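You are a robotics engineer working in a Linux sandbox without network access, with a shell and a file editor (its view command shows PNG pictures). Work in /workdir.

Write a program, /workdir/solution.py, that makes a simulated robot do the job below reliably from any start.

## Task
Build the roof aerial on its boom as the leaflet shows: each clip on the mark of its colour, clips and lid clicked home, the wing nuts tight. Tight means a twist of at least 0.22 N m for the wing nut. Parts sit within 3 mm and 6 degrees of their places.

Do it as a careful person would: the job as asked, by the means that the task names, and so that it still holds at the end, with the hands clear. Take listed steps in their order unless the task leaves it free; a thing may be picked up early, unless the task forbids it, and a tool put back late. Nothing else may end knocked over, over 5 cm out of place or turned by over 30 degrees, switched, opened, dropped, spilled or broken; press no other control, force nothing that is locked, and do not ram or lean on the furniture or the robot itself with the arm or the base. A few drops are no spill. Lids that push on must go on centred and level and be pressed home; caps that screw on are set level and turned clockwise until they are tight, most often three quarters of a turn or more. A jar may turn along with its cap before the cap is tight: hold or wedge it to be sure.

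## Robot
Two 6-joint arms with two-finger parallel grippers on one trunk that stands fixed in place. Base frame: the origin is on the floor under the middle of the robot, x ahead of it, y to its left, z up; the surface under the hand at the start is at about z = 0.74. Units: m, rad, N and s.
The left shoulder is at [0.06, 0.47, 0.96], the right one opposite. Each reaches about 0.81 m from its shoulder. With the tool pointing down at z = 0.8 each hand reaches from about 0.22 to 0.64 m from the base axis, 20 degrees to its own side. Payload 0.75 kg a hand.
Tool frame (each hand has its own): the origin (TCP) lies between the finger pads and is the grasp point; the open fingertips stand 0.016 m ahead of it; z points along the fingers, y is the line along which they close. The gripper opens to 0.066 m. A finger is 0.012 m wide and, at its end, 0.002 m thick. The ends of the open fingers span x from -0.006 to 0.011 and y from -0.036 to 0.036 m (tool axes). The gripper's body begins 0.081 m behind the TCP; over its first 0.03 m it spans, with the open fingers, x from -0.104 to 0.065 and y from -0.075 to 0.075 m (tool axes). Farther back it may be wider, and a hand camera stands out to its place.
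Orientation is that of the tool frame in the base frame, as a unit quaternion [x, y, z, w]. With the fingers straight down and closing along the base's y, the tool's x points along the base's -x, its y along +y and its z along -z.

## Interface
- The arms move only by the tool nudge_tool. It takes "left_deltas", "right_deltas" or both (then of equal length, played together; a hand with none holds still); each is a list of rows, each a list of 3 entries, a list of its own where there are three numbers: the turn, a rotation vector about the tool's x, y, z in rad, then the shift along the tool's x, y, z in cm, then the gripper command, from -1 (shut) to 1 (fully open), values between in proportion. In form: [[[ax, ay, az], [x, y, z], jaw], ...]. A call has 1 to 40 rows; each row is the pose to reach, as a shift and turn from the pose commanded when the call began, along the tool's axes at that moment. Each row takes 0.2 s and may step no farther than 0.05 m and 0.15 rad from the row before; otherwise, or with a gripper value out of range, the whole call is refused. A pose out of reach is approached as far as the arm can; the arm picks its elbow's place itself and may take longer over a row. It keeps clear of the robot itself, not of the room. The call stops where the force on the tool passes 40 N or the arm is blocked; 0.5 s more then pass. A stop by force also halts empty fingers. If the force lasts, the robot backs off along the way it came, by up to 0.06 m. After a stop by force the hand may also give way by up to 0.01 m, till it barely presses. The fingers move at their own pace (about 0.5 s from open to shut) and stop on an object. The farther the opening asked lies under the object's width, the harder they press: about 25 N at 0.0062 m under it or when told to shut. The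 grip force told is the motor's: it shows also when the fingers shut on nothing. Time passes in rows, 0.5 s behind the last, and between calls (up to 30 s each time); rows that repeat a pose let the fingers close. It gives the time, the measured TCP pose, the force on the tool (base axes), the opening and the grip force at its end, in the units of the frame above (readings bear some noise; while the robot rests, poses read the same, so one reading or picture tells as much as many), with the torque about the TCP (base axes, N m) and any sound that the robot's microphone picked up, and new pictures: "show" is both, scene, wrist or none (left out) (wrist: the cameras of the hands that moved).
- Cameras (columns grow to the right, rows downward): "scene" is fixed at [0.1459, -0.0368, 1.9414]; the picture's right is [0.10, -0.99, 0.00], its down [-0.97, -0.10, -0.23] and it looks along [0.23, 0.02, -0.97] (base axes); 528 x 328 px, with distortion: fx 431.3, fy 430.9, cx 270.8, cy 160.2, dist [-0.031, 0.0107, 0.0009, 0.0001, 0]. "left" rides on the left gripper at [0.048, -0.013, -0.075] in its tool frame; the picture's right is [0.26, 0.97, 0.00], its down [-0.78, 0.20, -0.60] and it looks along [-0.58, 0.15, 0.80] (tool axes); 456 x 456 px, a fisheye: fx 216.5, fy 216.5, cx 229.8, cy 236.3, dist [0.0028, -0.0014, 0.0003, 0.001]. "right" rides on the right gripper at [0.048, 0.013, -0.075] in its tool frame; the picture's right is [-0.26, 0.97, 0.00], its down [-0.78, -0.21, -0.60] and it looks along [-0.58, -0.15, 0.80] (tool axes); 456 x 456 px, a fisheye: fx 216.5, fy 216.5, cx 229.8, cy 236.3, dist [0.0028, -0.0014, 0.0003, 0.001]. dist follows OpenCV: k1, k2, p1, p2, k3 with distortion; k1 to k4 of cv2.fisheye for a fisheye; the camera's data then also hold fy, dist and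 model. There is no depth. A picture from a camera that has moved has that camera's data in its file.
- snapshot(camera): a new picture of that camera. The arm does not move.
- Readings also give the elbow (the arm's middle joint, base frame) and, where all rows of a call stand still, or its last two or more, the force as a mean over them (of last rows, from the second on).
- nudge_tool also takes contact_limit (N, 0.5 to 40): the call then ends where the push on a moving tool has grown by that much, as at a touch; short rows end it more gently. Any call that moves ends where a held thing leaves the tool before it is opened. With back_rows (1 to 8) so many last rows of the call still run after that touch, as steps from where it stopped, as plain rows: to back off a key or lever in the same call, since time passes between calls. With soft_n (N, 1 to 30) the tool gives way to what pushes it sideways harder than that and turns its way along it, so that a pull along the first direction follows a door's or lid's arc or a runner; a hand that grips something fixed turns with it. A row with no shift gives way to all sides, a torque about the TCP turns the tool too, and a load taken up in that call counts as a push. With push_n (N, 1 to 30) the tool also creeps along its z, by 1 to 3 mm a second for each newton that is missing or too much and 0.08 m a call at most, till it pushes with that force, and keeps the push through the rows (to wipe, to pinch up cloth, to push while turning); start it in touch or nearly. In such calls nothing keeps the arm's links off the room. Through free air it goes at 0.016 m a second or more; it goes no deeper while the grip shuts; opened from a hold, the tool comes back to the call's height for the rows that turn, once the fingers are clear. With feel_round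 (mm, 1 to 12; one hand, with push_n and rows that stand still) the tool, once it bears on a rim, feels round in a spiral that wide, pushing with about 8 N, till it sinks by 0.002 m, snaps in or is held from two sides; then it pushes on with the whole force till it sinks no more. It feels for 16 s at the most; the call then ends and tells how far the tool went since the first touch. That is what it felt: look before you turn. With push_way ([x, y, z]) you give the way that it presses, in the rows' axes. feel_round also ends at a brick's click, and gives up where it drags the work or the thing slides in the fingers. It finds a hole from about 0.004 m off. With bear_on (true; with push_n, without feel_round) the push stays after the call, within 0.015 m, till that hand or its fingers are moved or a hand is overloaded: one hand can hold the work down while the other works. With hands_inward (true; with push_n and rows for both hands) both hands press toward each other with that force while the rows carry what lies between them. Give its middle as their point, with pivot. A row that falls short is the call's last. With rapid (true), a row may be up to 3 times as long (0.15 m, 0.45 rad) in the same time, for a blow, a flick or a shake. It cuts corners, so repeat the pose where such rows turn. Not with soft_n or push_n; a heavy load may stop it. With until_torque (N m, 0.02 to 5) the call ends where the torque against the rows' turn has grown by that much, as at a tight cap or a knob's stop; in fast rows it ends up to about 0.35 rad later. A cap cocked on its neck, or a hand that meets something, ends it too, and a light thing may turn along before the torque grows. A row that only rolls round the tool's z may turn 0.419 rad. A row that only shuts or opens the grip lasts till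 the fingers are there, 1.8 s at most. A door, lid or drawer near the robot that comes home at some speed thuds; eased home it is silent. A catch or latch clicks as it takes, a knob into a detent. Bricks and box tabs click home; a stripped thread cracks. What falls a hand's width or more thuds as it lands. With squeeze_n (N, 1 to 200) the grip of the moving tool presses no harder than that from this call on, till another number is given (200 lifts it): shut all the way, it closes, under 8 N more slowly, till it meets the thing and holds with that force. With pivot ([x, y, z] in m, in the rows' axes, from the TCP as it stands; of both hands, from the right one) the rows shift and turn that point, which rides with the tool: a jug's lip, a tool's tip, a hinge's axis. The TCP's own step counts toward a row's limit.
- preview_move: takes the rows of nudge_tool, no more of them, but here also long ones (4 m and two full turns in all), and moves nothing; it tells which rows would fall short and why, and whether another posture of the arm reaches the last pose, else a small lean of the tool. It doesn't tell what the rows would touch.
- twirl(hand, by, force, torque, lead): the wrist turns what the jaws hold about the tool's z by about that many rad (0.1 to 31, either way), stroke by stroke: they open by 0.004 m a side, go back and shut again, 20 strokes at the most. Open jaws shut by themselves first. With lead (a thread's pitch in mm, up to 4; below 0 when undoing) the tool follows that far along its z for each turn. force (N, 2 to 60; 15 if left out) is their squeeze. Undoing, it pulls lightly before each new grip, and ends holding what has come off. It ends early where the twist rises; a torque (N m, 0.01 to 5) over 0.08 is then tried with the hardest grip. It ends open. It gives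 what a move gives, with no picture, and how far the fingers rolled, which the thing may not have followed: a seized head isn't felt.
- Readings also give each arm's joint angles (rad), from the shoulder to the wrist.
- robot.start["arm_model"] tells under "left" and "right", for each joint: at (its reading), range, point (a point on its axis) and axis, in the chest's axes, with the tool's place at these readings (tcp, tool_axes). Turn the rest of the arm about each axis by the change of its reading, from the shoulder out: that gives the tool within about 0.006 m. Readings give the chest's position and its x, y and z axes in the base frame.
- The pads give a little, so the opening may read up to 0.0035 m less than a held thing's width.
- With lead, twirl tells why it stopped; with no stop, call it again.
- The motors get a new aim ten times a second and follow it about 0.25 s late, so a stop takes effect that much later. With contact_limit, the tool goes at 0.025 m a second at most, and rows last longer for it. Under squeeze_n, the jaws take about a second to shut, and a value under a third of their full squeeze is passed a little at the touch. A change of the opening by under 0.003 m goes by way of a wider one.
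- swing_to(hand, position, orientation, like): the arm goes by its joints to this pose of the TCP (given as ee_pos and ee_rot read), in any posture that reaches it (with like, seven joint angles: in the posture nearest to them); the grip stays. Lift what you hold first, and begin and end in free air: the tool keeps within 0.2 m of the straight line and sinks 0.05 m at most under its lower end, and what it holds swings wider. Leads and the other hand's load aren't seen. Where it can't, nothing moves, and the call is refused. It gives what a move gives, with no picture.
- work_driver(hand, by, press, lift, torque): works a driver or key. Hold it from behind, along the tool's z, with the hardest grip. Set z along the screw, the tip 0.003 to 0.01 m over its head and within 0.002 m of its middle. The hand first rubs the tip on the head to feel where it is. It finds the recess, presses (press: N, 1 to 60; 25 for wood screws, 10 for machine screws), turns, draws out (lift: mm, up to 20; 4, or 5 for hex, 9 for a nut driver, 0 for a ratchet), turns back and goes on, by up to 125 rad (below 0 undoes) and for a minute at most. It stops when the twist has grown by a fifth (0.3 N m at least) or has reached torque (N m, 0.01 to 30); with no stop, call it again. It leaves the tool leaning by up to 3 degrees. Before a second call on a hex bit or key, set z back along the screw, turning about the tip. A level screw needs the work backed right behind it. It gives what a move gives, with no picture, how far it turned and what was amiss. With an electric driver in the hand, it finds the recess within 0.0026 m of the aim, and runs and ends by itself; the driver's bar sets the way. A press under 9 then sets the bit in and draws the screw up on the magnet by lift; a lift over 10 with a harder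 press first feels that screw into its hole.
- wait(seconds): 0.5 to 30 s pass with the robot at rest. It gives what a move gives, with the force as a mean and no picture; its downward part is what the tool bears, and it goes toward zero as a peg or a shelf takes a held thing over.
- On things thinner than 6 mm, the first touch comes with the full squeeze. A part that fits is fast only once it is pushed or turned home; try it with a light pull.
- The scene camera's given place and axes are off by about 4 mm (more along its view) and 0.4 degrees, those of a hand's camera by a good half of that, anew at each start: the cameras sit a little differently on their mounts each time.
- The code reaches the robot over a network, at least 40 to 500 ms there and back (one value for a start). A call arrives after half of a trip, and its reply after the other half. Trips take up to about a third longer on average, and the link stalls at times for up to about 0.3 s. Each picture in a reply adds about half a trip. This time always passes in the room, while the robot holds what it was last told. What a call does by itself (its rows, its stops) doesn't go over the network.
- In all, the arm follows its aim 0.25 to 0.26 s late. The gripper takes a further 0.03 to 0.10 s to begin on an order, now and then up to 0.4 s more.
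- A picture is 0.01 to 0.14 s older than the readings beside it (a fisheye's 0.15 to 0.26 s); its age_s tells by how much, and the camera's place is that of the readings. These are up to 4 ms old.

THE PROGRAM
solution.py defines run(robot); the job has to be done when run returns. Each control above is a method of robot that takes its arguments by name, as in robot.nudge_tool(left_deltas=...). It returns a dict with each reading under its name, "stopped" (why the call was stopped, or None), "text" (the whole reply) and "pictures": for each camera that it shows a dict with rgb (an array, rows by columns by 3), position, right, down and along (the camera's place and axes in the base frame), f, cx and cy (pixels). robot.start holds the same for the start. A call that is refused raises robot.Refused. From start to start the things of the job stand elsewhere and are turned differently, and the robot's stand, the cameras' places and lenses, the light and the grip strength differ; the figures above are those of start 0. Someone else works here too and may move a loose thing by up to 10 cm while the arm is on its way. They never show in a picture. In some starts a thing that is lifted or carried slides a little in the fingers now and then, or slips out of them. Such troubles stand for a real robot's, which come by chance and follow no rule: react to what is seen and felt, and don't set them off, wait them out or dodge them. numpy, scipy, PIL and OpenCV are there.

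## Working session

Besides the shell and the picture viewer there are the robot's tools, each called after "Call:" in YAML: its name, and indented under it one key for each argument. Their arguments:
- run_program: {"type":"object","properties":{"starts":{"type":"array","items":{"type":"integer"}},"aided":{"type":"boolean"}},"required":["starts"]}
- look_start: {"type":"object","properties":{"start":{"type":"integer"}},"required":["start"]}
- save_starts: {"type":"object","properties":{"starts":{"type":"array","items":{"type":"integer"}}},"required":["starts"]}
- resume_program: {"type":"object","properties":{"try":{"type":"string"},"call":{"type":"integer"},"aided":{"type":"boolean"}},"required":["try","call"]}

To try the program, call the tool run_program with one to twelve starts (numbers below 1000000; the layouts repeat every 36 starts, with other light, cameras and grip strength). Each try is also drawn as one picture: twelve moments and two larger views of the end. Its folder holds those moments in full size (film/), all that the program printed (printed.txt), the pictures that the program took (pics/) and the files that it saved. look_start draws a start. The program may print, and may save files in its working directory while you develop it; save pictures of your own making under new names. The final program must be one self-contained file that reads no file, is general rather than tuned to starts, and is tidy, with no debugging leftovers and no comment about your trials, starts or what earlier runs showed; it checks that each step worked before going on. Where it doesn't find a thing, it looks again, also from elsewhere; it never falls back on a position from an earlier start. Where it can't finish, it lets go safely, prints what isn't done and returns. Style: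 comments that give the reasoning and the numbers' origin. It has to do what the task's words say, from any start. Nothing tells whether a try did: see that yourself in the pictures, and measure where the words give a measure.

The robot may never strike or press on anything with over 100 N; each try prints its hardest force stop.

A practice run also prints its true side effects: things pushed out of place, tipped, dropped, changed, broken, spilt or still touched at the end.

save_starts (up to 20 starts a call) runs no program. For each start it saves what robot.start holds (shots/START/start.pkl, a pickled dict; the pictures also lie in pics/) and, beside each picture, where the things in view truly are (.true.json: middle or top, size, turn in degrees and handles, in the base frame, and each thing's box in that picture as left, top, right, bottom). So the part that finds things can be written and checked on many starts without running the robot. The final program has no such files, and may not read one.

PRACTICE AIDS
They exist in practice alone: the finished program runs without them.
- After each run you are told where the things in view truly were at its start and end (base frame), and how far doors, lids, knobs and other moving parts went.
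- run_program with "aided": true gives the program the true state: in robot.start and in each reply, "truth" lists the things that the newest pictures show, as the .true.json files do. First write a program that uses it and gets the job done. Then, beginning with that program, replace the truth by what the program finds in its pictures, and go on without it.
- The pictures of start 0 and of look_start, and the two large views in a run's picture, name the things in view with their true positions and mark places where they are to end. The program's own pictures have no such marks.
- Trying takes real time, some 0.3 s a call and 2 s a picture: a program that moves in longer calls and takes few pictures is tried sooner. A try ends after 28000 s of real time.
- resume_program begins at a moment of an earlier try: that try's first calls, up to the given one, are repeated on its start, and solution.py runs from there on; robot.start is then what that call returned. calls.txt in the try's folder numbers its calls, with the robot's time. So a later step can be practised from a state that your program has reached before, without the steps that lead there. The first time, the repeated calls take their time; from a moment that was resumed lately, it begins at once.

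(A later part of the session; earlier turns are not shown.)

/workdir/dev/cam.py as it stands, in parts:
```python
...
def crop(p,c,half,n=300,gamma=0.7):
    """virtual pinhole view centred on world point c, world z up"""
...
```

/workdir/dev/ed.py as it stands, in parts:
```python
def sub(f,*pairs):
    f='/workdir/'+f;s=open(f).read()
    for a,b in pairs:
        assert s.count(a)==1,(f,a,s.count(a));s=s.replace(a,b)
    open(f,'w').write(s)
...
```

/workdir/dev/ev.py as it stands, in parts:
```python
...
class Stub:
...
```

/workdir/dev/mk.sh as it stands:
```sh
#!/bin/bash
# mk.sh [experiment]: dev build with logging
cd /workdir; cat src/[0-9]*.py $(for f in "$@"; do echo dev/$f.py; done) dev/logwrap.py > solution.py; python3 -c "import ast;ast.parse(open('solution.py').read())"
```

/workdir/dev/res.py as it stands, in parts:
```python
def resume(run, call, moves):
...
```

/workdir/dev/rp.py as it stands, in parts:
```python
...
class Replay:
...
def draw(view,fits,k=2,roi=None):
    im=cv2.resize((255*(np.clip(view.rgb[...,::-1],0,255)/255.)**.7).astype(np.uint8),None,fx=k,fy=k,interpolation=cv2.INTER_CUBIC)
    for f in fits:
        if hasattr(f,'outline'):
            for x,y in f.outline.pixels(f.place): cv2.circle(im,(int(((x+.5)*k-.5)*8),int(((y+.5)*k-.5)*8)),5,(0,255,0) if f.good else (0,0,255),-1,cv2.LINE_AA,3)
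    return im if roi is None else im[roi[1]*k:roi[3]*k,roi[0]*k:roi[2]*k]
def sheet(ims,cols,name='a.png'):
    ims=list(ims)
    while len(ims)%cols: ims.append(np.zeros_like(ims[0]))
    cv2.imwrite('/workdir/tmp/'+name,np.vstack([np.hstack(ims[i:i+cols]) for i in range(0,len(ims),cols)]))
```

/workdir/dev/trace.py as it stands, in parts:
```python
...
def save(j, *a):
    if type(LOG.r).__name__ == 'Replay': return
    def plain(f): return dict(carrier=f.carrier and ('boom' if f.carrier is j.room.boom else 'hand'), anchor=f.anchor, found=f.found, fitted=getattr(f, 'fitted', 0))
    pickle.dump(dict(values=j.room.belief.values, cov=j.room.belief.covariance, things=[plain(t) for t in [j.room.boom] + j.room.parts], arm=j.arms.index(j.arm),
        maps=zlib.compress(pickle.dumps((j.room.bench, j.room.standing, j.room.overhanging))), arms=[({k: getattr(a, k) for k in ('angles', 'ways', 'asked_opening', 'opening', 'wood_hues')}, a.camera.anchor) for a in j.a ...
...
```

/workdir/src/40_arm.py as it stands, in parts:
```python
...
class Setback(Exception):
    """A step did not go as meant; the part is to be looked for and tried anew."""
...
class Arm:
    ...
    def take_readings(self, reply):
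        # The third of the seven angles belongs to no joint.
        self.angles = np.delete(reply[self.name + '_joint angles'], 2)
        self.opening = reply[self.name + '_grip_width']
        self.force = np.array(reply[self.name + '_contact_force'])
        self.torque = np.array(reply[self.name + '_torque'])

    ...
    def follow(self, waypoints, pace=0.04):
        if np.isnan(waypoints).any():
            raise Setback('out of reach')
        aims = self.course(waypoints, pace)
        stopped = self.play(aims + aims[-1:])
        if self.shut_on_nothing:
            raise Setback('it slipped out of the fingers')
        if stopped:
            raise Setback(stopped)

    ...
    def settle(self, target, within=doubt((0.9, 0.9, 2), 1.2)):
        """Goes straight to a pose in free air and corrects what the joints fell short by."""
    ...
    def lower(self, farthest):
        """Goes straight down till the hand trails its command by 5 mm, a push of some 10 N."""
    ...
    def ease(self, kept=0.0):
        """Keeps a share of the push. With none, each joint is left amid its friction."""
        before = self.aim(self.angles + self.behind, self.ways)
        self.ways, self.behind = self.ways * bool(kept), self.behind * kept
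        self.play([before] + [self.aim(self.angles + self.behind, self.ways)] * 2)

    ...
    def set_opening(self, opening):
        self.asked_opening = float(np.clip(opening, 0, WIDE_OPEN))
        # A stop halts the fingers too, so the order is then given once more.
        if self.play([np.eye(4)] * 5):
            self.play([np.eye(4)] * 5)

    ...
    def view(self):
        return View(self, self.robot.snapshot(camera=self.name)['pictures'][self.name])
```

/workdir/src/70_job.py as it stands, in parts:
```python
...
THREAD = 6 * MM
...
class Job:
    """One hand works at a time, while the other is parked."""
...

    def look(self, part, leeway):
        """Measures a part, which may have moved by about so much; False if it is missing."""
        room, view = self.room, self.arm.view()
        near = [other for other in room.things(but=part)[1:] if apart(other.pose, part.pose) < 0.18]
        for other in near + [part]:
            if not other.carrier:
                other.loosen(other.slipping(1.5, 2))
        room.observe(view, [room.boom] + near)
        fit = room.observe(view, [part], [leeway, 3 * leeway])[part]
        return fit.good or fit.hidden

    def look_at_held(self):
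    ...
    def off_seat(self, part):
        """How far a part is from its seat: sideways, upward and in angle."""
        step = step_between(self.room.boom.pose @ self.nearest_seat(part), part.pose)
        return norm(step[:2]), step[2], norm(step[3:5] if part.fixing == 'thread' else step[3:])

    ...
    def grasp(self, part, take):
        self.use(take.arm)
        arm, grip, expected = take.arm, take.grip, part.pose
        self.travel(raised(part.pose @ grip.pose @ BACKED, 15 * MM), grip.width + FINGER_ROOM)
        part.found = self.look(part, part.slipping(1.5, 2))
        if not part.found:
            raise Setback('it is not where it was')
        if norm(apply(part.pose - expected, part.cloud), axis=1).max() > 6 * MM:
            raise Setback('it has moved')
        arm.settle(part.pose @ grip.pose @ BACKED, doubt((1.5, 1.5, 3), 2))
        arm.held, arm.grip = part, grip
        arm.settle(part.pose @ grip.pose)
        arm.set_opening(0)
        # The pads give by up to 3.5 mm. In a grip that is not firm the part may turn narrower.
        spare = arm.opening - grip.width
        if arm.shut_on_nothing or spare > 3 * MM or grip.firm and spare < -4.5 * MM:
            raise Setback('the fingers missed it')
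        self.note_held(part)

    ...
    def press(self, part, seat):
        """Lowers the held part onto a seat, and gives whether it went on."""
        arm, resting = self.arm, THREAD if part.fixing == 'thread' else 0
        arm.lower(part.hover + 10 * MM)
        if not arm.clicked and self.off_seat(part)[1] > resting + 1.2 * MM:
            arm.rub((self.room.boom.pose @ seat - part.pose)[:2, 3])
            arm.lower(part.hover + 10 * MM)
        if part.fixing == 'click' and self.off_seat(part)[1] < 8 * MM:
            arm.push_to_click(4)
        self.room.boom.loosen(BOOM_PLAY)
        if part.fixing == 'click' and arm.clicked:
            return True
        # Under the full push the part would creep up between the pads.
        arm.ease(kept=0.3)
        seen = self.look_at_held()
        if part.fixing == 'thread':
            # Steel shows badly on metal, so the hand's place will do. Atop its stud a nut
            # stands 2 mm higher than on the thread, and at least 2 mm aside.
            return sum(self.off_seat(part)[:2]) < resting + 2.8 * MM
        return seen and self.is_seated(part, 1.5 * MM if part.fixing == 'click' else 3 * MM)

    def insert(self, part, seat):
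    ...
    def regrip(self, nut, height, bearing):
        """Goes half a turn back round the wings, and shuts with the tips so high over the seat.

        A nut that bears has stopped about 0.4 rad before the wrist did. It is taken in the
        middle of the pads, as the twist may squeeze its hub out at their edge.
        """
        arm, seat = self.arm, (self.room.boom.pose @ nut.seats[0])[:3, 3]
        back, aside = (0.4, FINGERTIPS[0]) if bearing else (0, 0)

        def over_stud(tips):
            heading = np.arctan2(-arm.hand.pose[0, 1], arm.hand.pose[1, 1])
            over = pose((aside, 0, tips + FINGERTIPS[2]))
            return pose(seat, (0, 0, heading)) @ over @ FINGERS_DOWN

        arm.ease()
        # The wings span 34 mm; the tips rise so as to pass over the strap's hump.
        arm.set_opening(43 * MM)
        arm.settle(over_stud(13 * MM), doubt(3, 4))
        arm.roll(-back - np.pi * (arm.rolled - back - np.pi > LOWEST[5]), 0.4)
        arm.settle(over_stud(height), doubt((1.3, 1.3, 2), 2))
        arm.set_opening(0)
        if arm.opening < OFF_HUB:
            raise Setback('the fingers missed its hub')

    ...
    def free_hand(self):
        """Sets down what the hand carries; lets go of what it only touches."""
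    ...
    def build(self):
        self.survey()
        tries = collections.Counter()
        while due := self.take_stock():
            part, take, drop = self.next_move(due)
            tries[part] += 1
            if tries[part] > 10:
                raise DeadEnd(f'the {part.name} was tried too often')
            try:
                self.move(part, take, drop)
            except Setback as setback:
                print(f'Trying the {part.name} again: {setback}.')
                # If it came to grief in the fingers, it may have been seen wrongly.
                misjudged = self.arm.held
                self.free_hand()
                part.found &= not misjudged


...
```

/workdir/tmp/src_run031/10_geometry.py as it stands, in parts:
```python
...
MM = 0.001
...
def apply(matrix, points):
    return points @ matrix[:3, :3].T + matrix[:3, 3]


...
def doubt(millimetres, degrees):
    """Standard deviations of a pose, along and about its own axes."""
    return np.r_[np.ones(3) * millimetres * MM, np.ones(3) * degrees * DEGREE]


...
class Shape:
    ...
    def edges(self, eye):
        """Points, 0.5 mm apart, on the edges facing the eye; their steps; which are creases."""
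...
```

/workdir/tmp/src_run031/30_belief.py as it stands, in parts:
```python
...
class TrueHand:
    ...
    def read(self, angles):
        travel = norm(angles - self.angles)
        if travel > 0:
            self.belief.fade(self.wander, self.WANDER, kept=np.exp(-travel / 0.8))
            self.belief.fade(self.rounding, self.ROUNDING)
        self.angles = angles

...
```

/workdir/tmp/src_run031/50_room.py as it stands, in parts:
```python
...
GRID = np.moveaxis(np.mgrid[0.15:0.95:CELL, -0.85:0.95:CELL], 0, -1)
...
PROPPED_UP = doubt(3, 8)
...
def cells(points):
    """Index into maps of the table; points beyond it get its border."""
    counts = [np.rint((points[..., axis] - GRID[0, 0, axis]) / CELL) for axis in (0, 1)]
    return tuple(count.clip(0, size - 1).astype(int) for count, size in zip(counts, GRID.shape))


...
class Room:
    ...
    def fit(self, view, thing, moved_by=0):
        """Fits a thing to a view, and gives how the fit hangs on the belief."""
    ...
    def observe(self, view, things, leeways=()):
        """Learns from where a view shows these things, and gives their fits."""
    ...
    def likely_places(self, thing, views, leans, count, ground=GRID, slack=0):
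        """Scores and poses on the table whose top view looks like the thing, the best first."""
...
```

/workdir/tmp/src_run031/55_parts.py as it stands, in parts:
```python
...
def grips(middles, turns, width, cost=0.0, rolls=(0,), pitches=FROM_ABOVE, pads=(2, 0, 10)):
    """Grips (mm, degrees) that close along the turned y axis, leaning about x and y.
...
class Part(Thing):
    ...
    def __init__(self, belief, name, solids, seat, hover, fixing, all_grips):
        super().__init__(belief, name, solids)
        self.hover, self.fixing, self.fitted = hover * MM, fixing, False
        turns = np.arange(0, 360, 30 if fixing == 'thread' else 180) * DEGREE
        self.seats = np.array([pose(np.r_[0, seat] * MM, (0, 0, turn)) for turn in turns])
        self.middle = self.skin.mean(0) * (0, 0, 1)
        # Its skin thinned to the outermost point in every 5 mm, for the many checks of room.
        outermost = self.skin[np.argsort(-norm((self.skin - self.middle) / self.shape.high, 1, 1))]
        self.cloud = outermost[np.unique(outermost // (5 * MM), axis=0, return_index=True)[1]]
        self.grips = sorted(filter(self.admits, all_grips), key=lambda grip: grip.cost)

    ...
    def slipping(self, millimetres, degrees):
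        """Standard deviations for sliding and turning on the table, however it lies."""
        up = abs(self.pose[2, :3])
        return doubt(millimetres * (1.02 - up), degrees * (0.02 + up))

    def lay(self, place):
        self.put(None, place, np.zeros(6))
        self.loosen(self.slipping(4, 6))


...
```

```bash
cd /workdir
python3 - <<'E'
import sys; sys.path.insert(0,'dev')
from ed import *
sub('src/40_arm.py',("        if self.shut_on_nothing:\n            raise Setback('it slipped","        if self.held and self.shut_on_nothing:\n            raise Setback('it slipped"))
sub('src/55_parts.py',("        self.hover, self.fixing, self.fitted = hover * MM, fixing, False\n","        self.hover, self.fixing, self.fitted, self.tries = hover * MM, fixing, False, 0\n"))
sub('src/70_job.py',
("    def look(self, part, leeway):","    def look(self, part, leeway, support=0):"),
("        return fit.good or fit.hidden\n","        return fit.good and fit.support > support or fit.hidden\n"),
("        part.found = self.look(part, part.slipping(1.5, 2))\n",
"""        # Pushed along its length, the reflector still fits with up to 0.86 of its edges.
        support = 0.9 if part.name == 'reflector' and part.tries < 4 else 0
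        part.found = self.look(part, part.slipping(1.5, 2), support)
"""),
("""        tries = collections.Counter()
""",""),
("""            tries[part] += 1
            if tries[part] > 10:""","""            part.tries += 1
            if part.tries > 10:"""),
("""        arm, resting = self.arm, THREAD if part.fixing == 'thread' else 0
        arm.lower(part.hover + 10 * MM)
        if not arm.clicked and self.off_seat(part)[1] > resting + 1.2 * MM:
""","""        def short():
            # Atop its stud a nut stands 2 mm higher than on the thread, and at least 2 mm aside.
            aside, above, _ = self.off_seat(part)
            return aside + above - THREAD if part.fixing == 'thread' else above

        arm = self.arm
        arm.lower(part.hover + 10 * MM)
        if not arm.clicked and short() > 1.2 * MM:
"""),
("""            # Steel shows badly on metal, so the hand's place will do. Atop its stud a nut
            # stands 2 mm higher than on the thread, and at least 2 mm aside.
            return sum(self.off_seat(part)[:2]) < resting + 2.8 * MM
""","""            # Steel shows badly on metal, so the hand's place will do.
            return short() < 2 * MM
"""),
("""        arm.settle(over_stud(height), doubt((1.3, 1.3, 2), 2))
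        arm.set_opening(0)
""","""        arm.settle(over_stud(height), doubt((1.3, 1.3, 2), 2))
        arm.set_opening(0)
"""),
("""        arm.ease()
        # The wings span""","""        arm.held = nut
        arm.ease()
        # The wings span"""),
)
E
cat > dev/xc.py <<'E'

resume('031_start86', 872, 6)
_load = load
def load(j, S):
    _load(j, S)
    n = next(p for p in j.room.parts if p.name == 'wing nut 2')
    j.arm.held, j.arm.grip = n, n.grips[0]
    j.free_hand()
WALL=2400
E
cat dev/logwrap.py | head -60; dev/mk.sh trace res xc
```

```text
# ---- dev only
import pickle, time, traceback
np.set_printoptions(suppress=True, precision=1, linewidth=200)
WALL = globals().get('WALL', 4200)
class Logged:
    def __init__(s, robot):
        s.r = robot; s.t0 = time.time(); s.start = robot.start; s.Refused = robot.Refused; s.log = [('start', {}, dict(robot.start))]; s.truth = list(robot.start.get('truth', []))
    def last(s, key): return next(o[key] for _, _, o in s.log[::-1] if key in o)
    def __getattr__(s, name):
        def f(**kw):
            if time.time() - s.t0 > WALL: raise TimeoutError
            o = getattr(s.r, name)(**kw); s.log.append((name, kw, dict(o, pictures={c: {k: v for k, v in p.items() if k != 'rgb'} for c, p in (o.get('pictures') or {}).items()})))
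            if o.get('pictures'):
                for t in o.get('truth', []):
                    c = [k for k, x in enumerate(s.truth) if x['name'] == t['name']]
                    d = [norm(np.subtract(s.truth[k]['centre'], t['centre'])) for k in c]
                    if not c or t['name'] == 'wing nut' and len(c) < 3 and min(d) > .01: s.truth.append(t)
                    else: s.truth[c[int(np.argmin(d))]] = t
            return o
        return f
def true_pose(t): return pose((t['centre'][0], t['centre'][1], TABLE if 'boom' in t['name'] else t['centre'][2] - t['size'][2] / 2), (0, 0, np.radians(t['yaw'] + 90)))
_run = run
def run(robot):
    global LOG
    LOG = Logged(robot); t0 = time.process_time(); w0 = time.time()
    try: _run(LOG)
    except Exception: print(traceback.format_exc()[-600:])
    finally:
        if type(robot).__name__ != 'Replay': pickle.dump(LOG.log, open('log.pkl', 'wb'))
        print('calls', len(LOG.log), 'pics', sum(len(o.get('pictures') or ()) for _, _, o in LOG.log), 'cpu %.0f' % (time.process_time() - t0), 'wall %.0f' % (time.time() - w0), 'MB', __import__('resource').getrusage(0).ru_maxrss // 1000)
```

Call:
resume_program:
  try: "031_start86"
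  call: 872
  aided: true

```text
start 86: the program ran to its end; ended at 1981 s after 215 calls; force stops 0; side effects: none; picture: runs/032_start86/film.png
truly, at the start (base frame, m): flat reflector middle [0.71, 0.301, 0.75], turned -92.0 degrees; mast saddle middle [0.384, 0.526, 0.748], turned 101.0 degrees; mast strap middle [0.584, 0.474, 0.747], turned 168.0 degrees; red director middle [0.607, -0.376, 0.753], turned -2.0 degrees; orange director middle [0.519, -0.389, 0.753], turned 22.0 degrees; yellow director middle [0.422, -0.17, 0.753], turned -35.0 degrees; green director middle [0.44, -0.407, 0.753], turned -7.0 degrees; blue director middle [0.661, -0.363, 0.753], turned 5.0 degrees; purple director middle [0.62, -0.044, 0.753], turned -158.0 degrees; white director middle [0.634, -0.194, 0.753], turned -148.0 degrees; folded dipole middle [0.528, 0.393, 0.758], turned -92.0 degrees; dipole lid middle [0.453, 0.078, 0.752], turned -106.0 degrees; wing nut middle [0.442, 0.327, 0.751], turned 160.0 degrees; wing nut middle [0.425, -0.031, 0.751], turned -43.0 degrees; wing nut middle [0.486, 0.463, 0.751], turned -27.0 degrees; aerial boom middle [0.535, 0.01, 0.792], turned -90.0 degrees
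truly, at the end (base frame, m): flat reflector middle [0.535, 0.132, 0.786], turned -90.0 degrees; mast saddle middle [0.536, 0.232, 0.796], turned 90.0 degrees; mast strap middle [0.536, 0.232, 0.811], turned 90.0 degrees; red director middle [0.535, 0.01, 0.79], turned -90.0 degrees; orange director middle [0.535, -0.034, 0.79], turned 90.0 degrees; yellow director middle [0.535, -0.078, 0.79], turned -89.0 degrees; green director middle [0.535, -0.122, 0.79], turned -90.0 degrees; blue director middle [0.535, -0.166, 0.79], turned 91.0 degrees; purple director middle [0.535, -0.21, 0.79], turned 90.0 degrees; white director middle [0.535, -0.254, 0.79], turned -90.0 degrees; folded dipole middle [0.535, 0.07, 0.794], turned 90.0 degrees; dipole lid middle [0.535, 0.07, 0.819], turned -90.0 degrees; wing nut middle [0.442, 0.327, 0.751], turned 160.0 degrees; wing nut middle [0.577, 0.137, 0.748], turned 37.0 degrees; wing nut middle [0.535, 0.132, 0.808], turned -92.0 degrees; address label middle [0.499, 0.645, 0.815], turned -90.0 degrees
Stopped: the wing nut 2 is not to be seen. Not fitted: wing nut 2, wing nut 3.
calls 216 pics 99 cpu 169 wall 450 MB 439
```

```bash
cd /workdir && cat runs/032_start86/trace.txt | cut -c1-160; ls runs/032_start86/pics | head -40 | tr '\n' ' '; python3 - <<'E'
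import pickle,numpy as np
L=pickle.load(open('runs/032_start86/log.pkl','rb'))
for i,(n,k,o) in enumerate(L[:70]):
    if n=='snapshot':
        (c,p),=o['pictures'].items()
        t=[t for t in o.get('truth',[]) if t['name']=='wing nut' and abs(t['centre'][0]-.577)<.01]
        print(i,c,np.round(p['position'],2),t and (t[0].get('box') or t[0]))
E
```

```text
872 free_hand wing nut 2
876 seek wing nut 2
895 find wing nut 2 False 3 [574.9 151.9 762.4] tilt 175
895 find wing nut 2 False 0 [574.9 151.9 762.4] tilt 175
901 find wing nut 2 False 3 [577.3 152.6 745.8] tilt 50
907 find wing nut 2 False 3 [580.3 134.8 748. ] tilt 88
948 find wing nut 2 False 3 [574. 160. 740.] tilt 0
955 find wing nut 2 False 3 [ 601.2 -142.4  745.9] tilt 50
955 find wing nut 2 False 0 [ 601.2 -142.4  745.9] tilt 50
962 find wing nut 2 False 3 [576.  150.5 745.8] tilt 50
974 find wing nut 2 False 3 [714. 202. 740.] tilt 0
980 find wing nut 2 False 3 [714. 204. 740.] tilt 0
986 find wing nut 2 False 3 [567.7 150.9 761.4] tilt 177
998 find wing nut 2 False 3 [730. 216. 740.] tilt 0
1004 find wing nut 2 False 3 [715.1 209.4 749.1] tilt 41
1010 find wing nut 2 False 3 [716. 204. 740.] tilt 0
1016 find wing nut 2 False 3 [576.3 152.8 745.8] tilt 50
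1029 find wing nut 2 False 3 [ 735.4 -238.3  747.6] tilt 90
1035 find wing nut 2 False 3 [ 568. -140.  740.] tilt 0
1041 find wing nut 2 False 3 [ 594. -182.  740.] tilt 0
1048 find wing nut 2 False 3 [556.7 143.  763.5] tilt 166
1062 find wing nut 2 False 3 [576.7 153.  746. ] tilt 48
1073 find wing nut 2 False 3 [ 554. -488.  740.] tilt 0
1080 find wing nut 2 False 3 [579.  138.4 747.2] tilt 91
1086 find wing nut 2 False 3 [574.8 153.7 745.6] tilt 50
1086 !!! build the wing nut 2 is not to be seen
1086 free_hand None
1001_right.json 1001_right.png 1004_left.json 1004_left.png 1006_left.json 1006_left.png 1008_left.json 1008_left.png 1012_right.json 1012_right.png 1014_right.json 1014_right.png 1016_right.json 1016_right.png 1019_left.json 1019_left.png 1021_left.json 1021_left.png 1023_left.json 1023_left.png 1025_left.json 1025_left.png 1027_left.json 1027_left.png 1029_left.json 1029_left.png 1031_left.json 1031_left.png 1033_left.json 1033_left.png 1035_left.json 1035_left.png 1038_left.json 1038_left.png 1040_left.json 1040_left.png 1042_left.json 1042_left.png 1044_left.json 1044_left.png 7 left [0.32 0.26 1.04] {'name': 'wing nut', 'centre': [0.577, 0.137, 0.748], 'size': [0.034, 0.015, 0.022], 'yaw': 37.0, 'tilt': 84, 'foot_top_z': [0.734, 0.762]}
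9 left [0.32 0.1  1.03] {'name': 'wing nut', 'centre': [0.577, 0.137, 0.748], 'size': [0.034, 0.015, 0.022], 'yaw': 37.0, 'tilt': 84, 'foot_top_z': [0.734, 0.762]}
11 left [0.41 0.11 1.04] {'name': 'wing nut', 'centre': [0.577, 0.137, 0.748], 'size': [0.034, 0.015, 0.022], 'yaw': 37.0, 'tilt': 84, 'foot_top_z': [0.734, 0.762]}
13 left [0.47 0.12 1.02] {'name': 'wing nut', 'centre': [0.577, 0.137, 0.748], 'size': [0.034, 0.015, 0.022], 'yaw': 37.0, 'tilt': 84, 'foot_top_z': [0.734, 0.762]}
15 left [0.47 0.27 1.02] {'name': 'wing nut', 'centre': [0.577, 0.137, 0.748], 'size': [0.034, 0.015, 0.022], 'yaw': 37.0, 'tilt': 84, 'foot_top_z': [0.734, 0.762]}
17 left [0.47 0.43 1.01] {'name': 'wing nut', 'centre': [0.577, 0.137, 0.748], 'size': [0.034, 0.015, 0.022], 'yaw': 37.0, 'tilt': 84, 'foot_top_z': [0.734, 0.762]}
19 left [0.56 0.22 0.94] {'name': 'wing nut', 'centre': [0.577, 0.137, 0.748], 'size': [0.034, 0.015, 0.022], 'yaw': 37.0, 'tilt': 84, 'foot_top_z': [0.734, 0.762]}
21 left [0.5  0.19 0.94] {'name': 'wing nut', 'centre': [0.577, 0.137, 0.748], 'size': [0.034, 0.015, 0.022], 'yaw': 37.0, 'tilt': 84, 'foot_top_z': [0.734, 0.762]}
23 left [0.54 0.13 0.95] {'name': 'wing nut', 'centre': [0.577, 0.137, 0.748], 'size': [0.034, 0.015, 0.022], 'yaw': 37.0, 'tilt': 84, 'foot_top_z': [0.734, 0.762]}
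25 left [0.56 0.17 0.94] {'name': 'wing nut', 'centre': [0.577, 0.137, 0.748], 'size': [0.034, 0.015, 0.022], 'yaw': 37.0, 'tilt': 84, 'foot_top_z': [0.734, 0.762]}
27 left [0.5  0.14 0.93] {'name': 'wing nut', 'centre': [0.577, 0.137, 0.748], 'size': [0.034, 0.015, 0.022], 'yaw': 37.0, 'tilt': 84, 'foot_top_z': [0.734, 0.762]}
29 left [0.53 0.07 0.95] {'name': 'wing nut', 'centre': [0.577, 0.137, 0.748], 'size': [0.034, 0.015, 0.022], 'yaw': 37.0, 'tilt': 84, 'foot_top_z': [0.734, 0.762]}
31 left [0.55 0.24 0.94] {'name': 'wing nut', 'centre': [0.577, 0.137, 0.748], 'size': [0.034, 0.015, 0.022], 'yaw': 37.0, 'tilt': 84, 'foot_top_z': [0.734, 0.762]}
33 left [0.49 0.2  0.95] {'name': 'wing nut', 'centre': [0.577, 0.137, 0.748], 'size': [0.034, 0.015, 0.022], 'yaw': 37.0, 'tilt': 84, 'foot_top_z': [0.734, 0.762]}
35 left [0.53 0.14 0.95] {'name': 'wing nut', 'centre': [0.577, 0.137, 0.748], 'size': [0.034, 0.015, 0.022], 'yaw': 37.0, 'tilt': 84, 'foot_top_z': [0.734, 0.762]}
37 left [0.32 0.58 1.03] {'name': 'wing nut', 'centre': [0.577, 0.137, 0.748], 'size': [0.034, 0.015, 0.022], 'yaw': 37.0, 'tilt': 84, 'foot_top_z': [0.734, 0.762]}
39 left [0.32 0.42 1.04] {'name': 'wing nut', 'centre': [0.577, 0.137, 0.748], 'size': [0.034, 0.015, 0.022], 'yaw': 37.0, 'tilt': 84, 'foot_top_z': [0.734, 0.762]}
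41 left [0.32 0.26 1.03] {'name': 'wing nut', 'centre': [0.577, 0.137, 0.748], 'size': [0.034, 0.015, 0.022], 'yaw': 37.0, 'tilt': 84, 'foot_top_z': [0.734, 0.762]}
43 left [0.32 0.1  1.04] {'name': 'wing nut', 'centre': [0.577, 0.137, 0.748], 'size': [0.034, 0.015, 0.022], 'yaw': 37.0, 'tilt': 84, 'foot_top_z': [0.734, 0.762]}
45 left [0.41 0.1  1.03] {'name': 'wing nut', 'centre': [0.577, 0.137, 0.748], 'size': [0.034, 0.015, 0.022], 'yaw': 37.0, 'tilt': 84, 'foot_top_z': [0.734, 0.762]}
47 left [0.47 0.13 1.01] {'name': 'wing nut', 'centre': [0.577, 0.137, 0.748], 'size': [0.034, 0.015, 0.022], 'yaw': 37.0, 'tilt': 84, 'foot_top_z': [0.734, 0.762]}
49 left [0.47 0.27 1.01] {'name': 'wing nut', 'centre': [0.577, 0.137, 0.748], 'size': [0.034, 0.015, 0.022], 'yaw': 37.0, 'tilt': 84, 'foot_top_z': [0.734, 0.762]}
51 left [0.47 0.43 1.01] {'name': 'wing nut', 'centre': [0.577, 0.137, 0.748], 'size': [0.034, 0.015, 0.022], 'yaw': 37.0, 'tilt': 84, 'foot_top_z': [0.734, 0.762]}
53 left [0.47 0.57 1.02] {'name': 'wing nut', 'centre': [0.577, 0.137, 0.748], 'size': [0.034, 0.015, 0.022], 'yaw': 37.0, 'tilt': 84, 'foot_top_z': [0.734, 0.762]}
57 right [ 0.32 -0.44  1.03] []
59 right [ 0.32 -0.27  1.04] []
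61 right [ 0.32 -0.11  1.03] []
63 right [ 0.41 -0.12  1.03] []
65 right [ 0.47 -0.14  1.01] []
67 right [ 0.47 -0.29  1.01] []
69 right [ 0.46 -0.43  1.01] []
```

```bash
cd /workdir && python3 - <<'E'
from PIL import Image
import glob
ims=[Image.open(glob.glob(f'runs/032_start86/pics/{c}_left.png')[0]) for c in (897,899,901,903,905,907)]
W=Image.new('RGB',(456*3,456*2))
for i,m in enumerate(ims): W.paste(m,(456*(i%3),456*(i//3)))
W.save('tmp/a.png')
E
```

```text
Traceback (most recent call last):
  File "<stdin>", line 3, in <module>
IndexError: list index out of range
```

View /workdir/tmp/a.png

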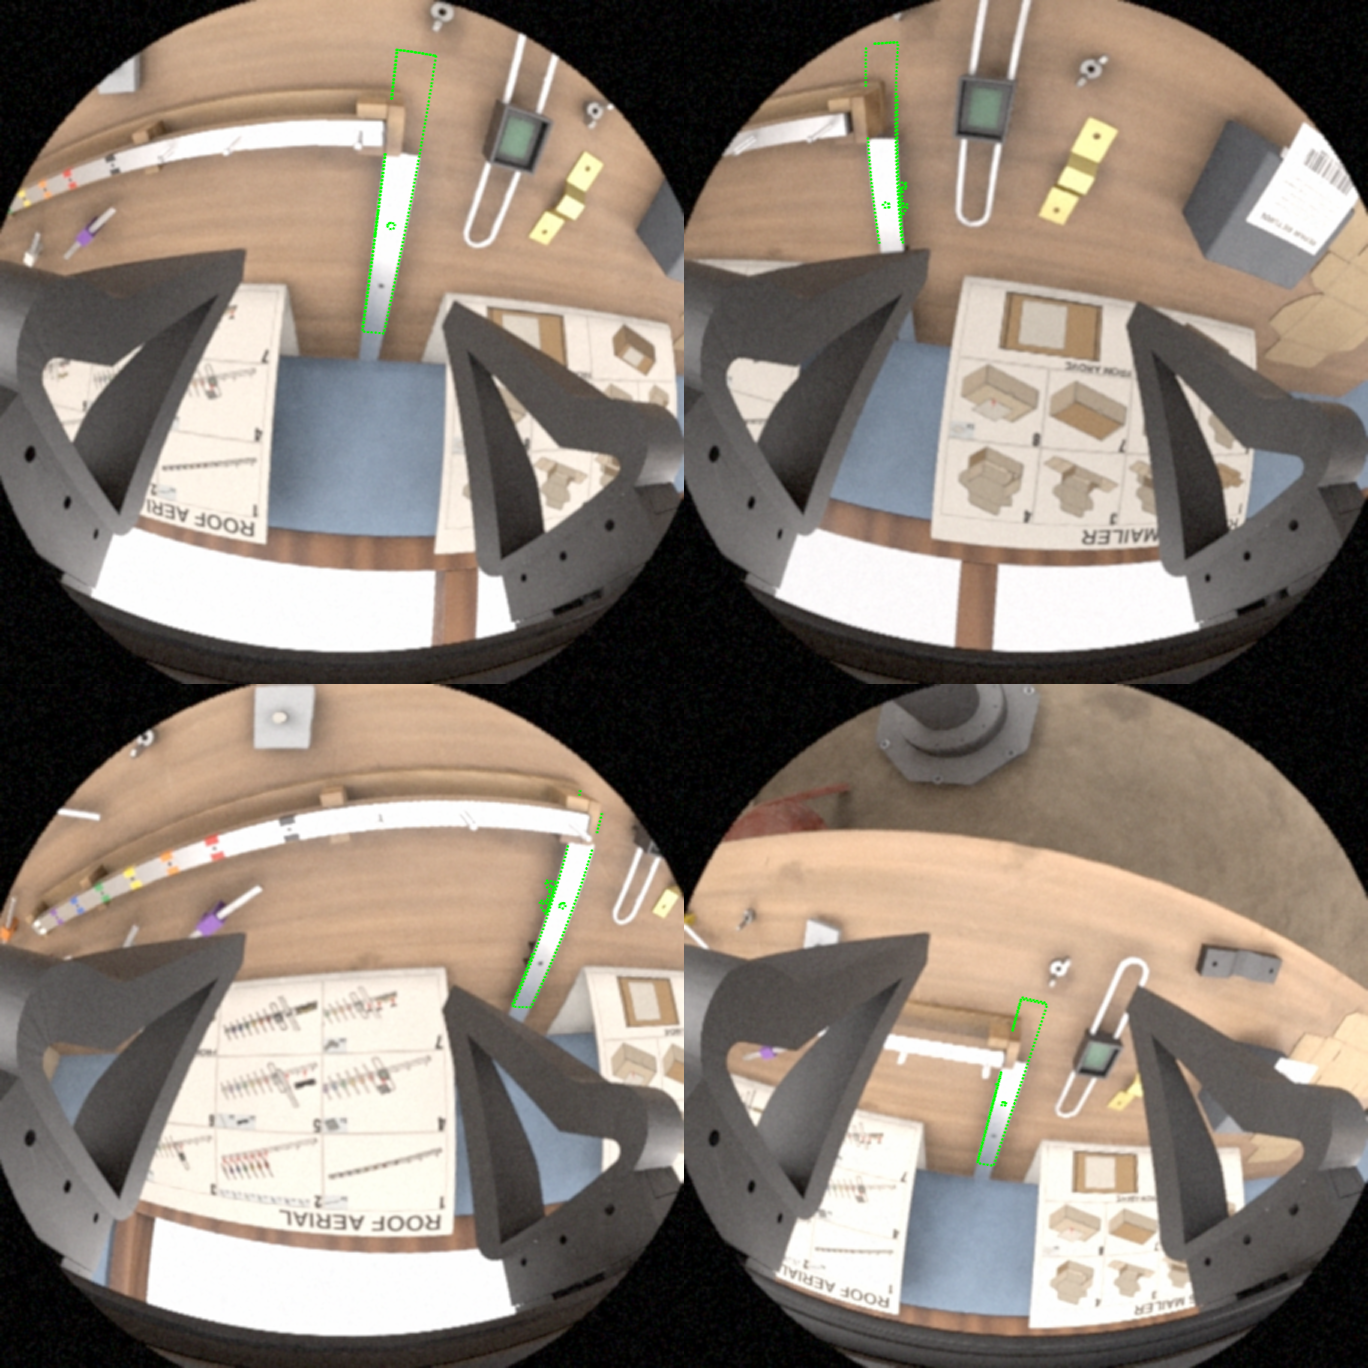

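```bash
cd /workdir && ls runs/032_start86/pics/*.png | sed 's|.*/||' | sort -n | head -20 | tr '\n' ' '; python3 - <<'E'
from PIL import Image
import glob
F=sorted(glob.glob('runs/032_start86/pics/*_left.png'),key=lambda f:int(f.split('/')[-1].split('_')[0]))
F=[f for f in F if int(f.split('/')[-1].split('_')[0])>890][:9]; print(F)
W=Image.new('RGB',(456*3,300*3))
for i,f in enumerate(F): W.paste(Image.open(f).crop((0,0,456,300)),(456*(i%3),300*(i//3)))
W.save('tmp/a.png')
E
```

```text
937_left.png 939_left.png 941_left.png 943_left.png 946_left.png 948_left.png 950_left.png 952_left.png 954_left.png 956_left.png 958_left.png 960_left.png 962_left.png 964_left.png 966_left.png 968_left.png 971_left.png 973_left.png 975_left.png 977_left.png ['runs/032_start86/pics/937_left.png', 'runs/032_start86/pics/939_left.png', 'runs/032_start86/pics/941_left.png', 'runs/032_start86/pics/943_left.png', 'runs/032_start86/pics/946_left.png', 'runs/032_start86/pics/948_left.png', 'runs/032_start86/pics/950_left.png', 'runs/032_start86/pics/952_left.png', 'runs/032_start86/pics/954_left.png']
```

View /workdir/tmp/a.png

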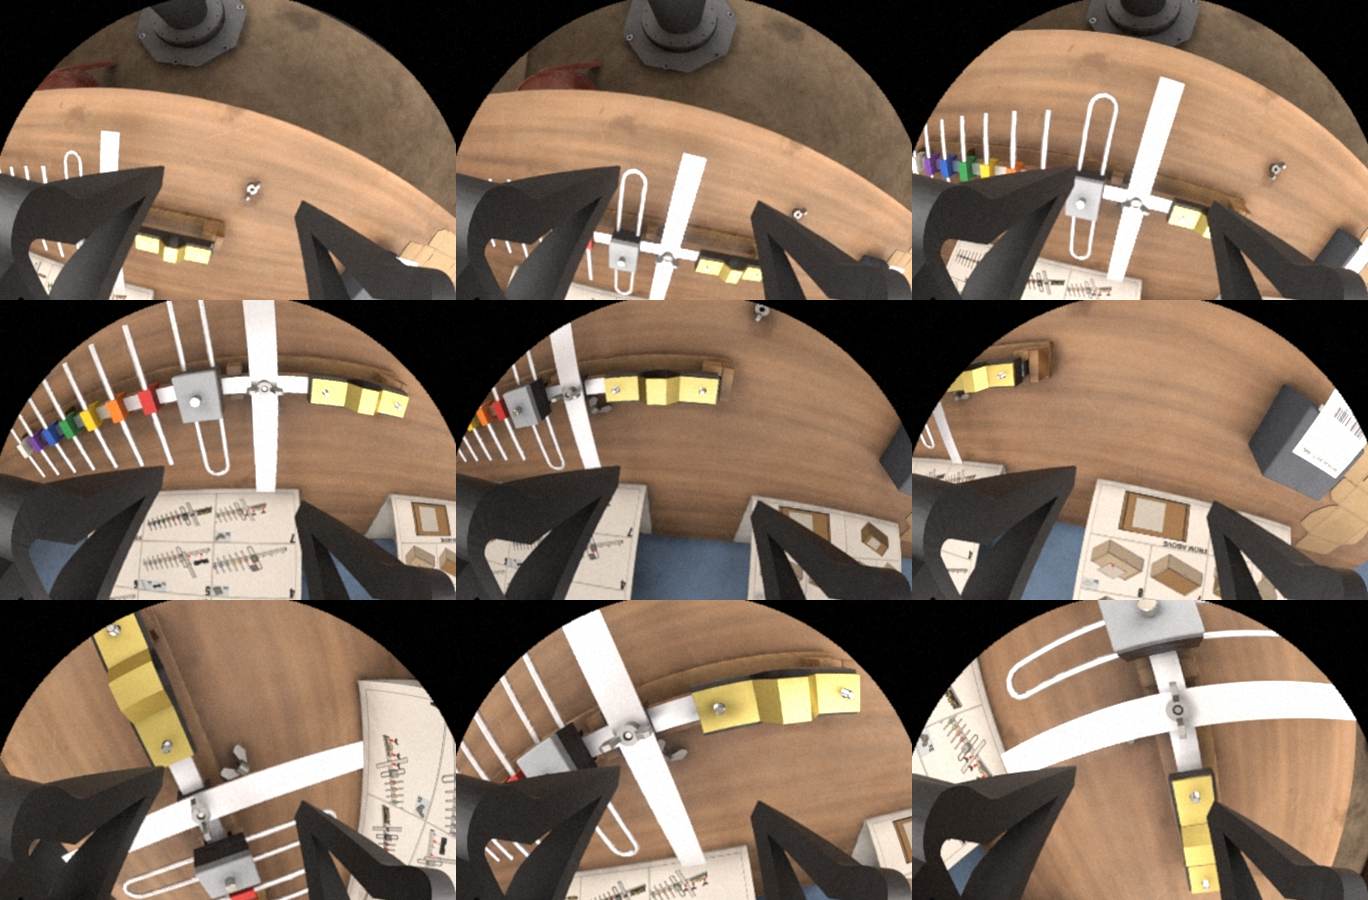

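```bash
cd /workdir && cat dev/t17.py dev/rp.py dev/slim.py; grep -n "def nut_solids" -A12 src/10_geometry.py; ls runs/032_start86 runs/032_start86/pics/*.png | wc -l
```

```text
"""t17.py RUN_S state call name : re-run the close find that ended at that call"""
from ev import *
def closeviews(run,st,call,n=3):
    L=Replay(run).L;R=Stub(L);job=Job(R);load(job,pickle.load(open(f'/workdir/runs/{run}/state{st}.pk','rb')));V=[]
    idx=[i for i in range(call+1) if L[i][0]=='snapshot'][-n:]
    for i in range(1,call+1):
        n_,k,o=L[i];R.i=i
        if n_=='nudge_tool':
            for a in job.arms:a.take_readings(o);a.hand.angles=a.angles
        elif i in idx: V.append(job.arms[k['camera']=='right'].view());V[-1].truth=o.get('truth',[])
    return job,V
if __name__=='__main__':
  for a in sys.argv[1:]:
    run,call,name=a.split(':');call=int(call);job,V=closeviews(run.replace('_','_start'),call,call);room=job.room
    part=next(p for p in room.parts if p.name.startswith(name));t=next(t for v in V for t in v.truth if name.rstrip(' 123') in t['name']);print(a,t['centre'],t['yaw'],t['tilt'])
    row,column=np.maximum(cells(part.pose[:3,3]),100);ground=GRID[row-100:row+100,column-100:column+100];part.found=False
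    for rest in part.rests:
        for s,g in room.likely_places(part,V,[rest],2,ground):
            part.lay(g);F=[room.fit(v,part,PROPPED_UP)[0] for v in V]
            print('  tilt %3.0f %.2f'%(np.degrees(np.arccos(np.clip(g[2,2],-1,1))),s),g[:2,3]*1e3,' '.join('%.2f/%.2f'%(f.support,f.contrast) for f in F),'= %.2f'%sum(f.support+f.contrast/2 for f in F))
import os;os.environ['OPENBLAS_NUM_THREADS']='1'
import sys,json;sys.path[:0]=[os.environ.get('SOL','/workdir'),'/workdir/dev']
import solution
from solution import *
from slim import full,slim
from cam import things as truth0
class Replay:
    class Refused(Exception): pass
    def __init__(s,run): s.L=full(run);s.start=s.L[0][2];s.i=0
    def __getattr__(s,name):
        def f(**kw):
            s.i+=1;assert s.L[s.i][0]==name,(s.i,name,s.L[s.i][0]);return s.L[s.i][2]
        return f
def err(th,T):
    c=[true_pose(t) for t in T if th.name.rstrip(' 123') in t['name']];d=min((step_between(p,th.pose) for p in c),key=lambda d:norm(d[:3]))
    return np.r_[min(((th.pose-p)[:2,3] for p in c),key=norm)*1e3,(d[5]/DEGREE+90)%180-90]
def draw(view,fits,k=2,roi=None):
    im=cv2.resize((255*(np.clip(view.rgb[...,::-1],0,255)/255.)**.7).astype(np.uint8),None,fx=k,fy=k,interpolation=cv2.INTER_CUBIC)
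    for f in fits:
        if hasattr(f,'outline'):
            for x,y in f.outline.pixels(f.place): cv2.circle(im,(int(((x+.5)*k-.5)*8),int(((y+.5)*k-.5)*8)),5,(0,255,0) if f.good else (0,0,255),-1,cv2.LINE_AA,3)
    return im if roi is None else im[roi[1]*k:roi[3]*k,roi[0]*k:roi[2]*k]
def sheet(ims,cols,name='a.png'):
    ims=list(ims)
    while len(ims)%cols: ims.append(np.zeros_like(ims[0]))
    cv2.imwrite('/workdir/tmp/'+name,np.vstack([np.hstack(ims[i:i+cols]) for i in range(0,len(ims),cols)]))
"""strip pictures from a log, cache it"""
import pickle,os
def slim(run):
    f=f'/workdir/tmp/slim_{run}.pk'
    if not os.path.exists(f):
        L=pickle.load(open(f'/workdir/runs/{run}/log.pkl','rb'))
        for n,k,o in L:
            for p in (o.get('pictures') or {}).values(): p.pop('rgb',None)
        pickle.dump(L,open(f,'wb'))
    return pickle.load(open(f,'rb'))
import glob,functools,cv2
@functools.cache
def files(run):
    F=sorted((f for f in glob.glob(f'/workdir/runs/{run}/pics/*.png')),key=lambda f:int(os.path.basename(f).split('_')[0]))
    C=[i for i,(n,k,o) in enumerate(slim(run)) if n=='snapshot']
    return dict(zip(C[::-1],F[::-1]))
def pic(run,call): return cv2.imread(files(run)[call])
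class Lazy(dict):
    def __missing__(s,k): return pic(*s['at'])[...,::-1].copy()
def full(run):
    L=slim(run)
    for i,(n,k,o) in enumerate(L):
        if n=='snapshot': o['pictures']={c:Lazy(p,at=(run,i)) for c,p in o['pictures'].items()}
    return L
245:def nut_solids():
246-    wing = ((5.9, 2.1), (16.5, 10.5), (16.6, 19.1), (14.1, 21.8), (9, 20.3), (5.9, 11.4))
247-    return [rod((0, 0, 0), (0, 0, 10), 7.6, 'steel'), hole(0, 10, 3)] + [
248-        prism([(s * y, z) for y, z in wing], 0, -2, 2, 'steel') for s in SIDES]
249-
250-
251-def finger_solids(opening, sections, paint):
252-    """Both fingers in the tool frame; a section's y counts outward from the pad."""
253-    solids = []
254-    for s in SIDES:
255-        pad = opening / MM / 2
256-        outlines = [rectangle(x0, x1, s * (pad + y0), s * (pad + y1), z)
257-                    for x0, x1, y0, y1, z in sections]
109
```

```bash
cd /workdir && cat dev/ev.py | head -30; dev/mk.sh trace; cat > dev/t19.py <<'E'
from ev import *
# fallen nut in 032_86
L0=Replay('031_start86').L; L=Replay('032_start86').L
R=Stub(L0); job=Job(R); load(job,pickle.load(open('/workdir/runs/031_start86/state872.pk','rb'))); R.L=L; room=job.room
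part=next(p for p in room.parts if p.name=='wing nut 2'); part.found=False
print([(round(np.degrees(np.arccos(np.clip(r[2,2],-1,1)))),round(apply(r,part.middle)[2]*1e3,1)) for r in part.rests])
V=[]
for i in range(1,37):
    n,k,o=L[i];R.i=i
    if n=='nudge_tool':
        for a in job.arms:a.take_readings(o);a.hand.read(a.angles)
    elif i>=19: V.append(job.arms[0].view()); room.observe(V[-1],[room.boom])
row,column=cells(np.array([.577,.137]));ground=GRID[row-100:row+100,column-100:column+100];ims=[]
for j in range(3):
  close=V[3*j:3*j+3]; best=None
  for rest in part.rests:
    for s,g in room.likely_places(part,close,[rest],2,ground):
        part.lay(g);F=[room.fit(v,part,PROPPED_UP)[0] for v in close]; m=sum(f.support+f.contrast/2 for f in F)
        print(j,'  tilt %3.0f %.2f'%(np.degrees(np.arccos(np.clip(g[2,2],-1,1))),s),g[:2,3]*1e3,' '.join('%.2f/%.2f'%(f.support,f.contrast) for f in F),'= %.2f'%m)
        if not best or m>best[0]: best=m,F
  ims+=[draw(v,[f],2,(110,40,340,230)) for v,f in zip(close,best[1])]
sheet(ims,3)
E
cd dev; python3 t19.py
```

```text
"""Re-runs the filter on a logged run, whatever the control flow was."""
from rp import *
import re,glob
class Stub:
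    Refused=Exception
    def __init__(s,L):s.L=L;s.start=L[0][2];s.i=0
    def snapshot(s,**k):return s.L[s.i][2]
def rerun(run,on_look,first=0,last=10**9):
    L=Replay(run).L;R=Stub(L);job=Job(R);room=job.room;D=f'/workdir/runs/{run}/'
    N=sorted(int(f[len(D)+5:-3]) for f in glob.glob(D+'state*.pk'));S=lambda n:pickle.load(open(D+f'state{n}.pk','rb'))
    n0=max([N[0]]+[n for n in N if n<=first]);load(job,S(n0));E=collections.defaultdict(list)
    for l in open(D+'trace.txt'):E[int(l.split()[0])].append(l)
    B=None
    for i,(n,k,o) in enumerate(L[:last+1]):
        R.i=i
        if o.get('pictures'):B=next((t for t in o.get('truth',[]) if 'boom' in t['name']),B)
        if i<n0:continue
        if n=='nudge_tool' and i>n0:
            h='left' if 'left_deltas' in k else 'right';arm=job.arm=job.arms[h=='right'];arm.take_readings(o);arm.hand.read(arm.angles);jaw=k[h+'_deltas'][-1][2]
            arm.clicked|='snap' in str(o.get('heard'))
            if jaw==-1 and not arm.held:
                rel=inv(part.pose)@arm.hand.pose;arm.grip=min(part.grips,key=lambda g:norm(step_between(g.pose,rel)*(1,1,1,.05,.05,.05))+g.cost*1e-5);arm.held=part;arm.clicked=False;job.note_held(part)
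            if jaw>-1 and arm.held:
                arm.held=None
                if job.off_seat(part)[0]<.01:job.note_on_boom(part)
                else:part.lay(pose((*part.pose[:2,3],TABLE),(0,0,np.arctan2(part.pose[1,0],part.pose[0,0]))))
        for l in E[i]:
            if ' == ' in l:
                part=next(p for p in room.parts if f' {p.name} ' in l);j2=Job.__new__(Job);s=S(i);d=s['things'][1+room.parts.index(part)];p=nudged(d['anchor'],s['values'][part.slot])
                if not d['carrier'] and apart(p,part.pose)>.01:part.lay(p)
[(0, np.float64(8.9)), (50, np.float64(11.6)), (180, np.float64(12.9)), (90, np.float64(7.6)), (115, np.float64(7.4))]
0   tilt   0 0.22 [576. 158.] 0.35/0.03 0.26/0.08 0.00/0.00 = 0.66
0   tilt   0 0.14 [434.  74.] 0.00/0.00 0.00/0.00 0.00/0.00 = 0.00
0   tilt  50 0.22 [578.8 160. ] 0.48/0.17 0.50/0.11 0.82/0.29 = 2.09
0   tilt  50 0.14 [429.2  73.4] 0.47/0.04 0.36/0.07 0.00/0.00 = 0.88
0   tilt 180 0.25 [572. 158.] 0.40/0.22 0.23/0.09 0.00/0.00 = 0.78
0   tilt 180 0.13 [436.  74.] 0.40/0.16 0.00/0.00 0.00/0.00 = 0.48
0   tilt  90 0.16 [572.  153.1] 0.27/0.15 0.29/0.32 0.00/0.00 = 0.79
0   tilt  90 0.11 [438.   84.9] 0.00/0.00 0.42/-0.04 0.00/0.00 = 0.40
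0   tilt 115 0.15 [560.3 158.3] 0.44/0.12 0.22/0.07 0.50/0.12 = 1.31
0   tilt 115 0.10 [438.   84.1] 0.00/0.00 0.00/0.00 0.00/0.00 = 0.00
1   tilt   0 0.21 [570. 160.] 0.61/0.28 0.43/0.19 0.00/0.00 = 1.28
1   tilt   0 0.11 [570. 106.] 0.00/0.00 0.00/0.00 0.00/0.00 = 0.00
1   tilt  50 0.20 [578.8 160. ] 0.43/0.23 0.71/0.23 0.00/0.00 = 1.36
1   tilt  50 0.11 [580.8 107.4] 0.00/0.00 0.00/0.00 0.44/0.13 = 0.51
1   tilt 180 0.21 [572. 158.] 0.60/0.14 0.00/0.00 0.00/0.00 = 0.67
1   tilt 180 0.11 [570. 108.] 0.00/0.00 0.00/0.00 0.00/0.00 = 0.00
1   tilt  90 0.15 [572.  153.1] 0.52/0.40 0.52/0.17 0.00/0.00 = 1.33
1   tilt  90 0.11 [572.   95.1] 0.00/0.00 0.00/0.00 0.31/0.13 = 0.38
1   tilt 115 0.14 [560.3 158.3] 0.39/0.16 0.24/0.01 0.00/0.00 = 0.71
1   tilt 115 0.11 [572.   97.9] 0.00/0.00 0.12/0.02 0.28/0.00 = 0.40
2   tilt   0 0.21 [568. 160.] 0.46/0.19 0.42/0.10 0.57/0.11 = 1.64
2   tilt   0 0.13 [434.  74.] 0.00/0.00 0.34/0.13 0.00/0.00 = 0.41
2   tilt  50 0.21 [576.8 160. ] 0.50/0.11 0.48/0.17 0.70/0.22 = 1.92
2   tilt  50 0.13 [427.2  73.4] 0.00/0.00 0.39/0.03 0.00/0.00 = 0.40
2   tilt 180 0.24 [572. 158.] 0.53/0.40 0.55/0.17 0.00/0.00 = 1.36
2   tilt 180 0.12 [434.  72.] 0.61/0.18 0.41/0.24 0.00/0.00 = 1.22
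2   tilt  90 0.15 [572.  153.1] 0.52/0.27 0.28/0.11 0.87/0.45 = 2.09
2   tilt  90 0.10 [438.   84.9] 0.00/0.00 0.33/-0.03 0.00/0.00 = 0.32
2   tilt 115 0.14 [560.3 158.3] 0.36/0.15 0.37/0.03 0.30/0.17 = 1.21
2   tilt 115 0.09 [438.   84.1] 0.00/0.00 0.37/0.13 0.00/0.00 = 0.44
```

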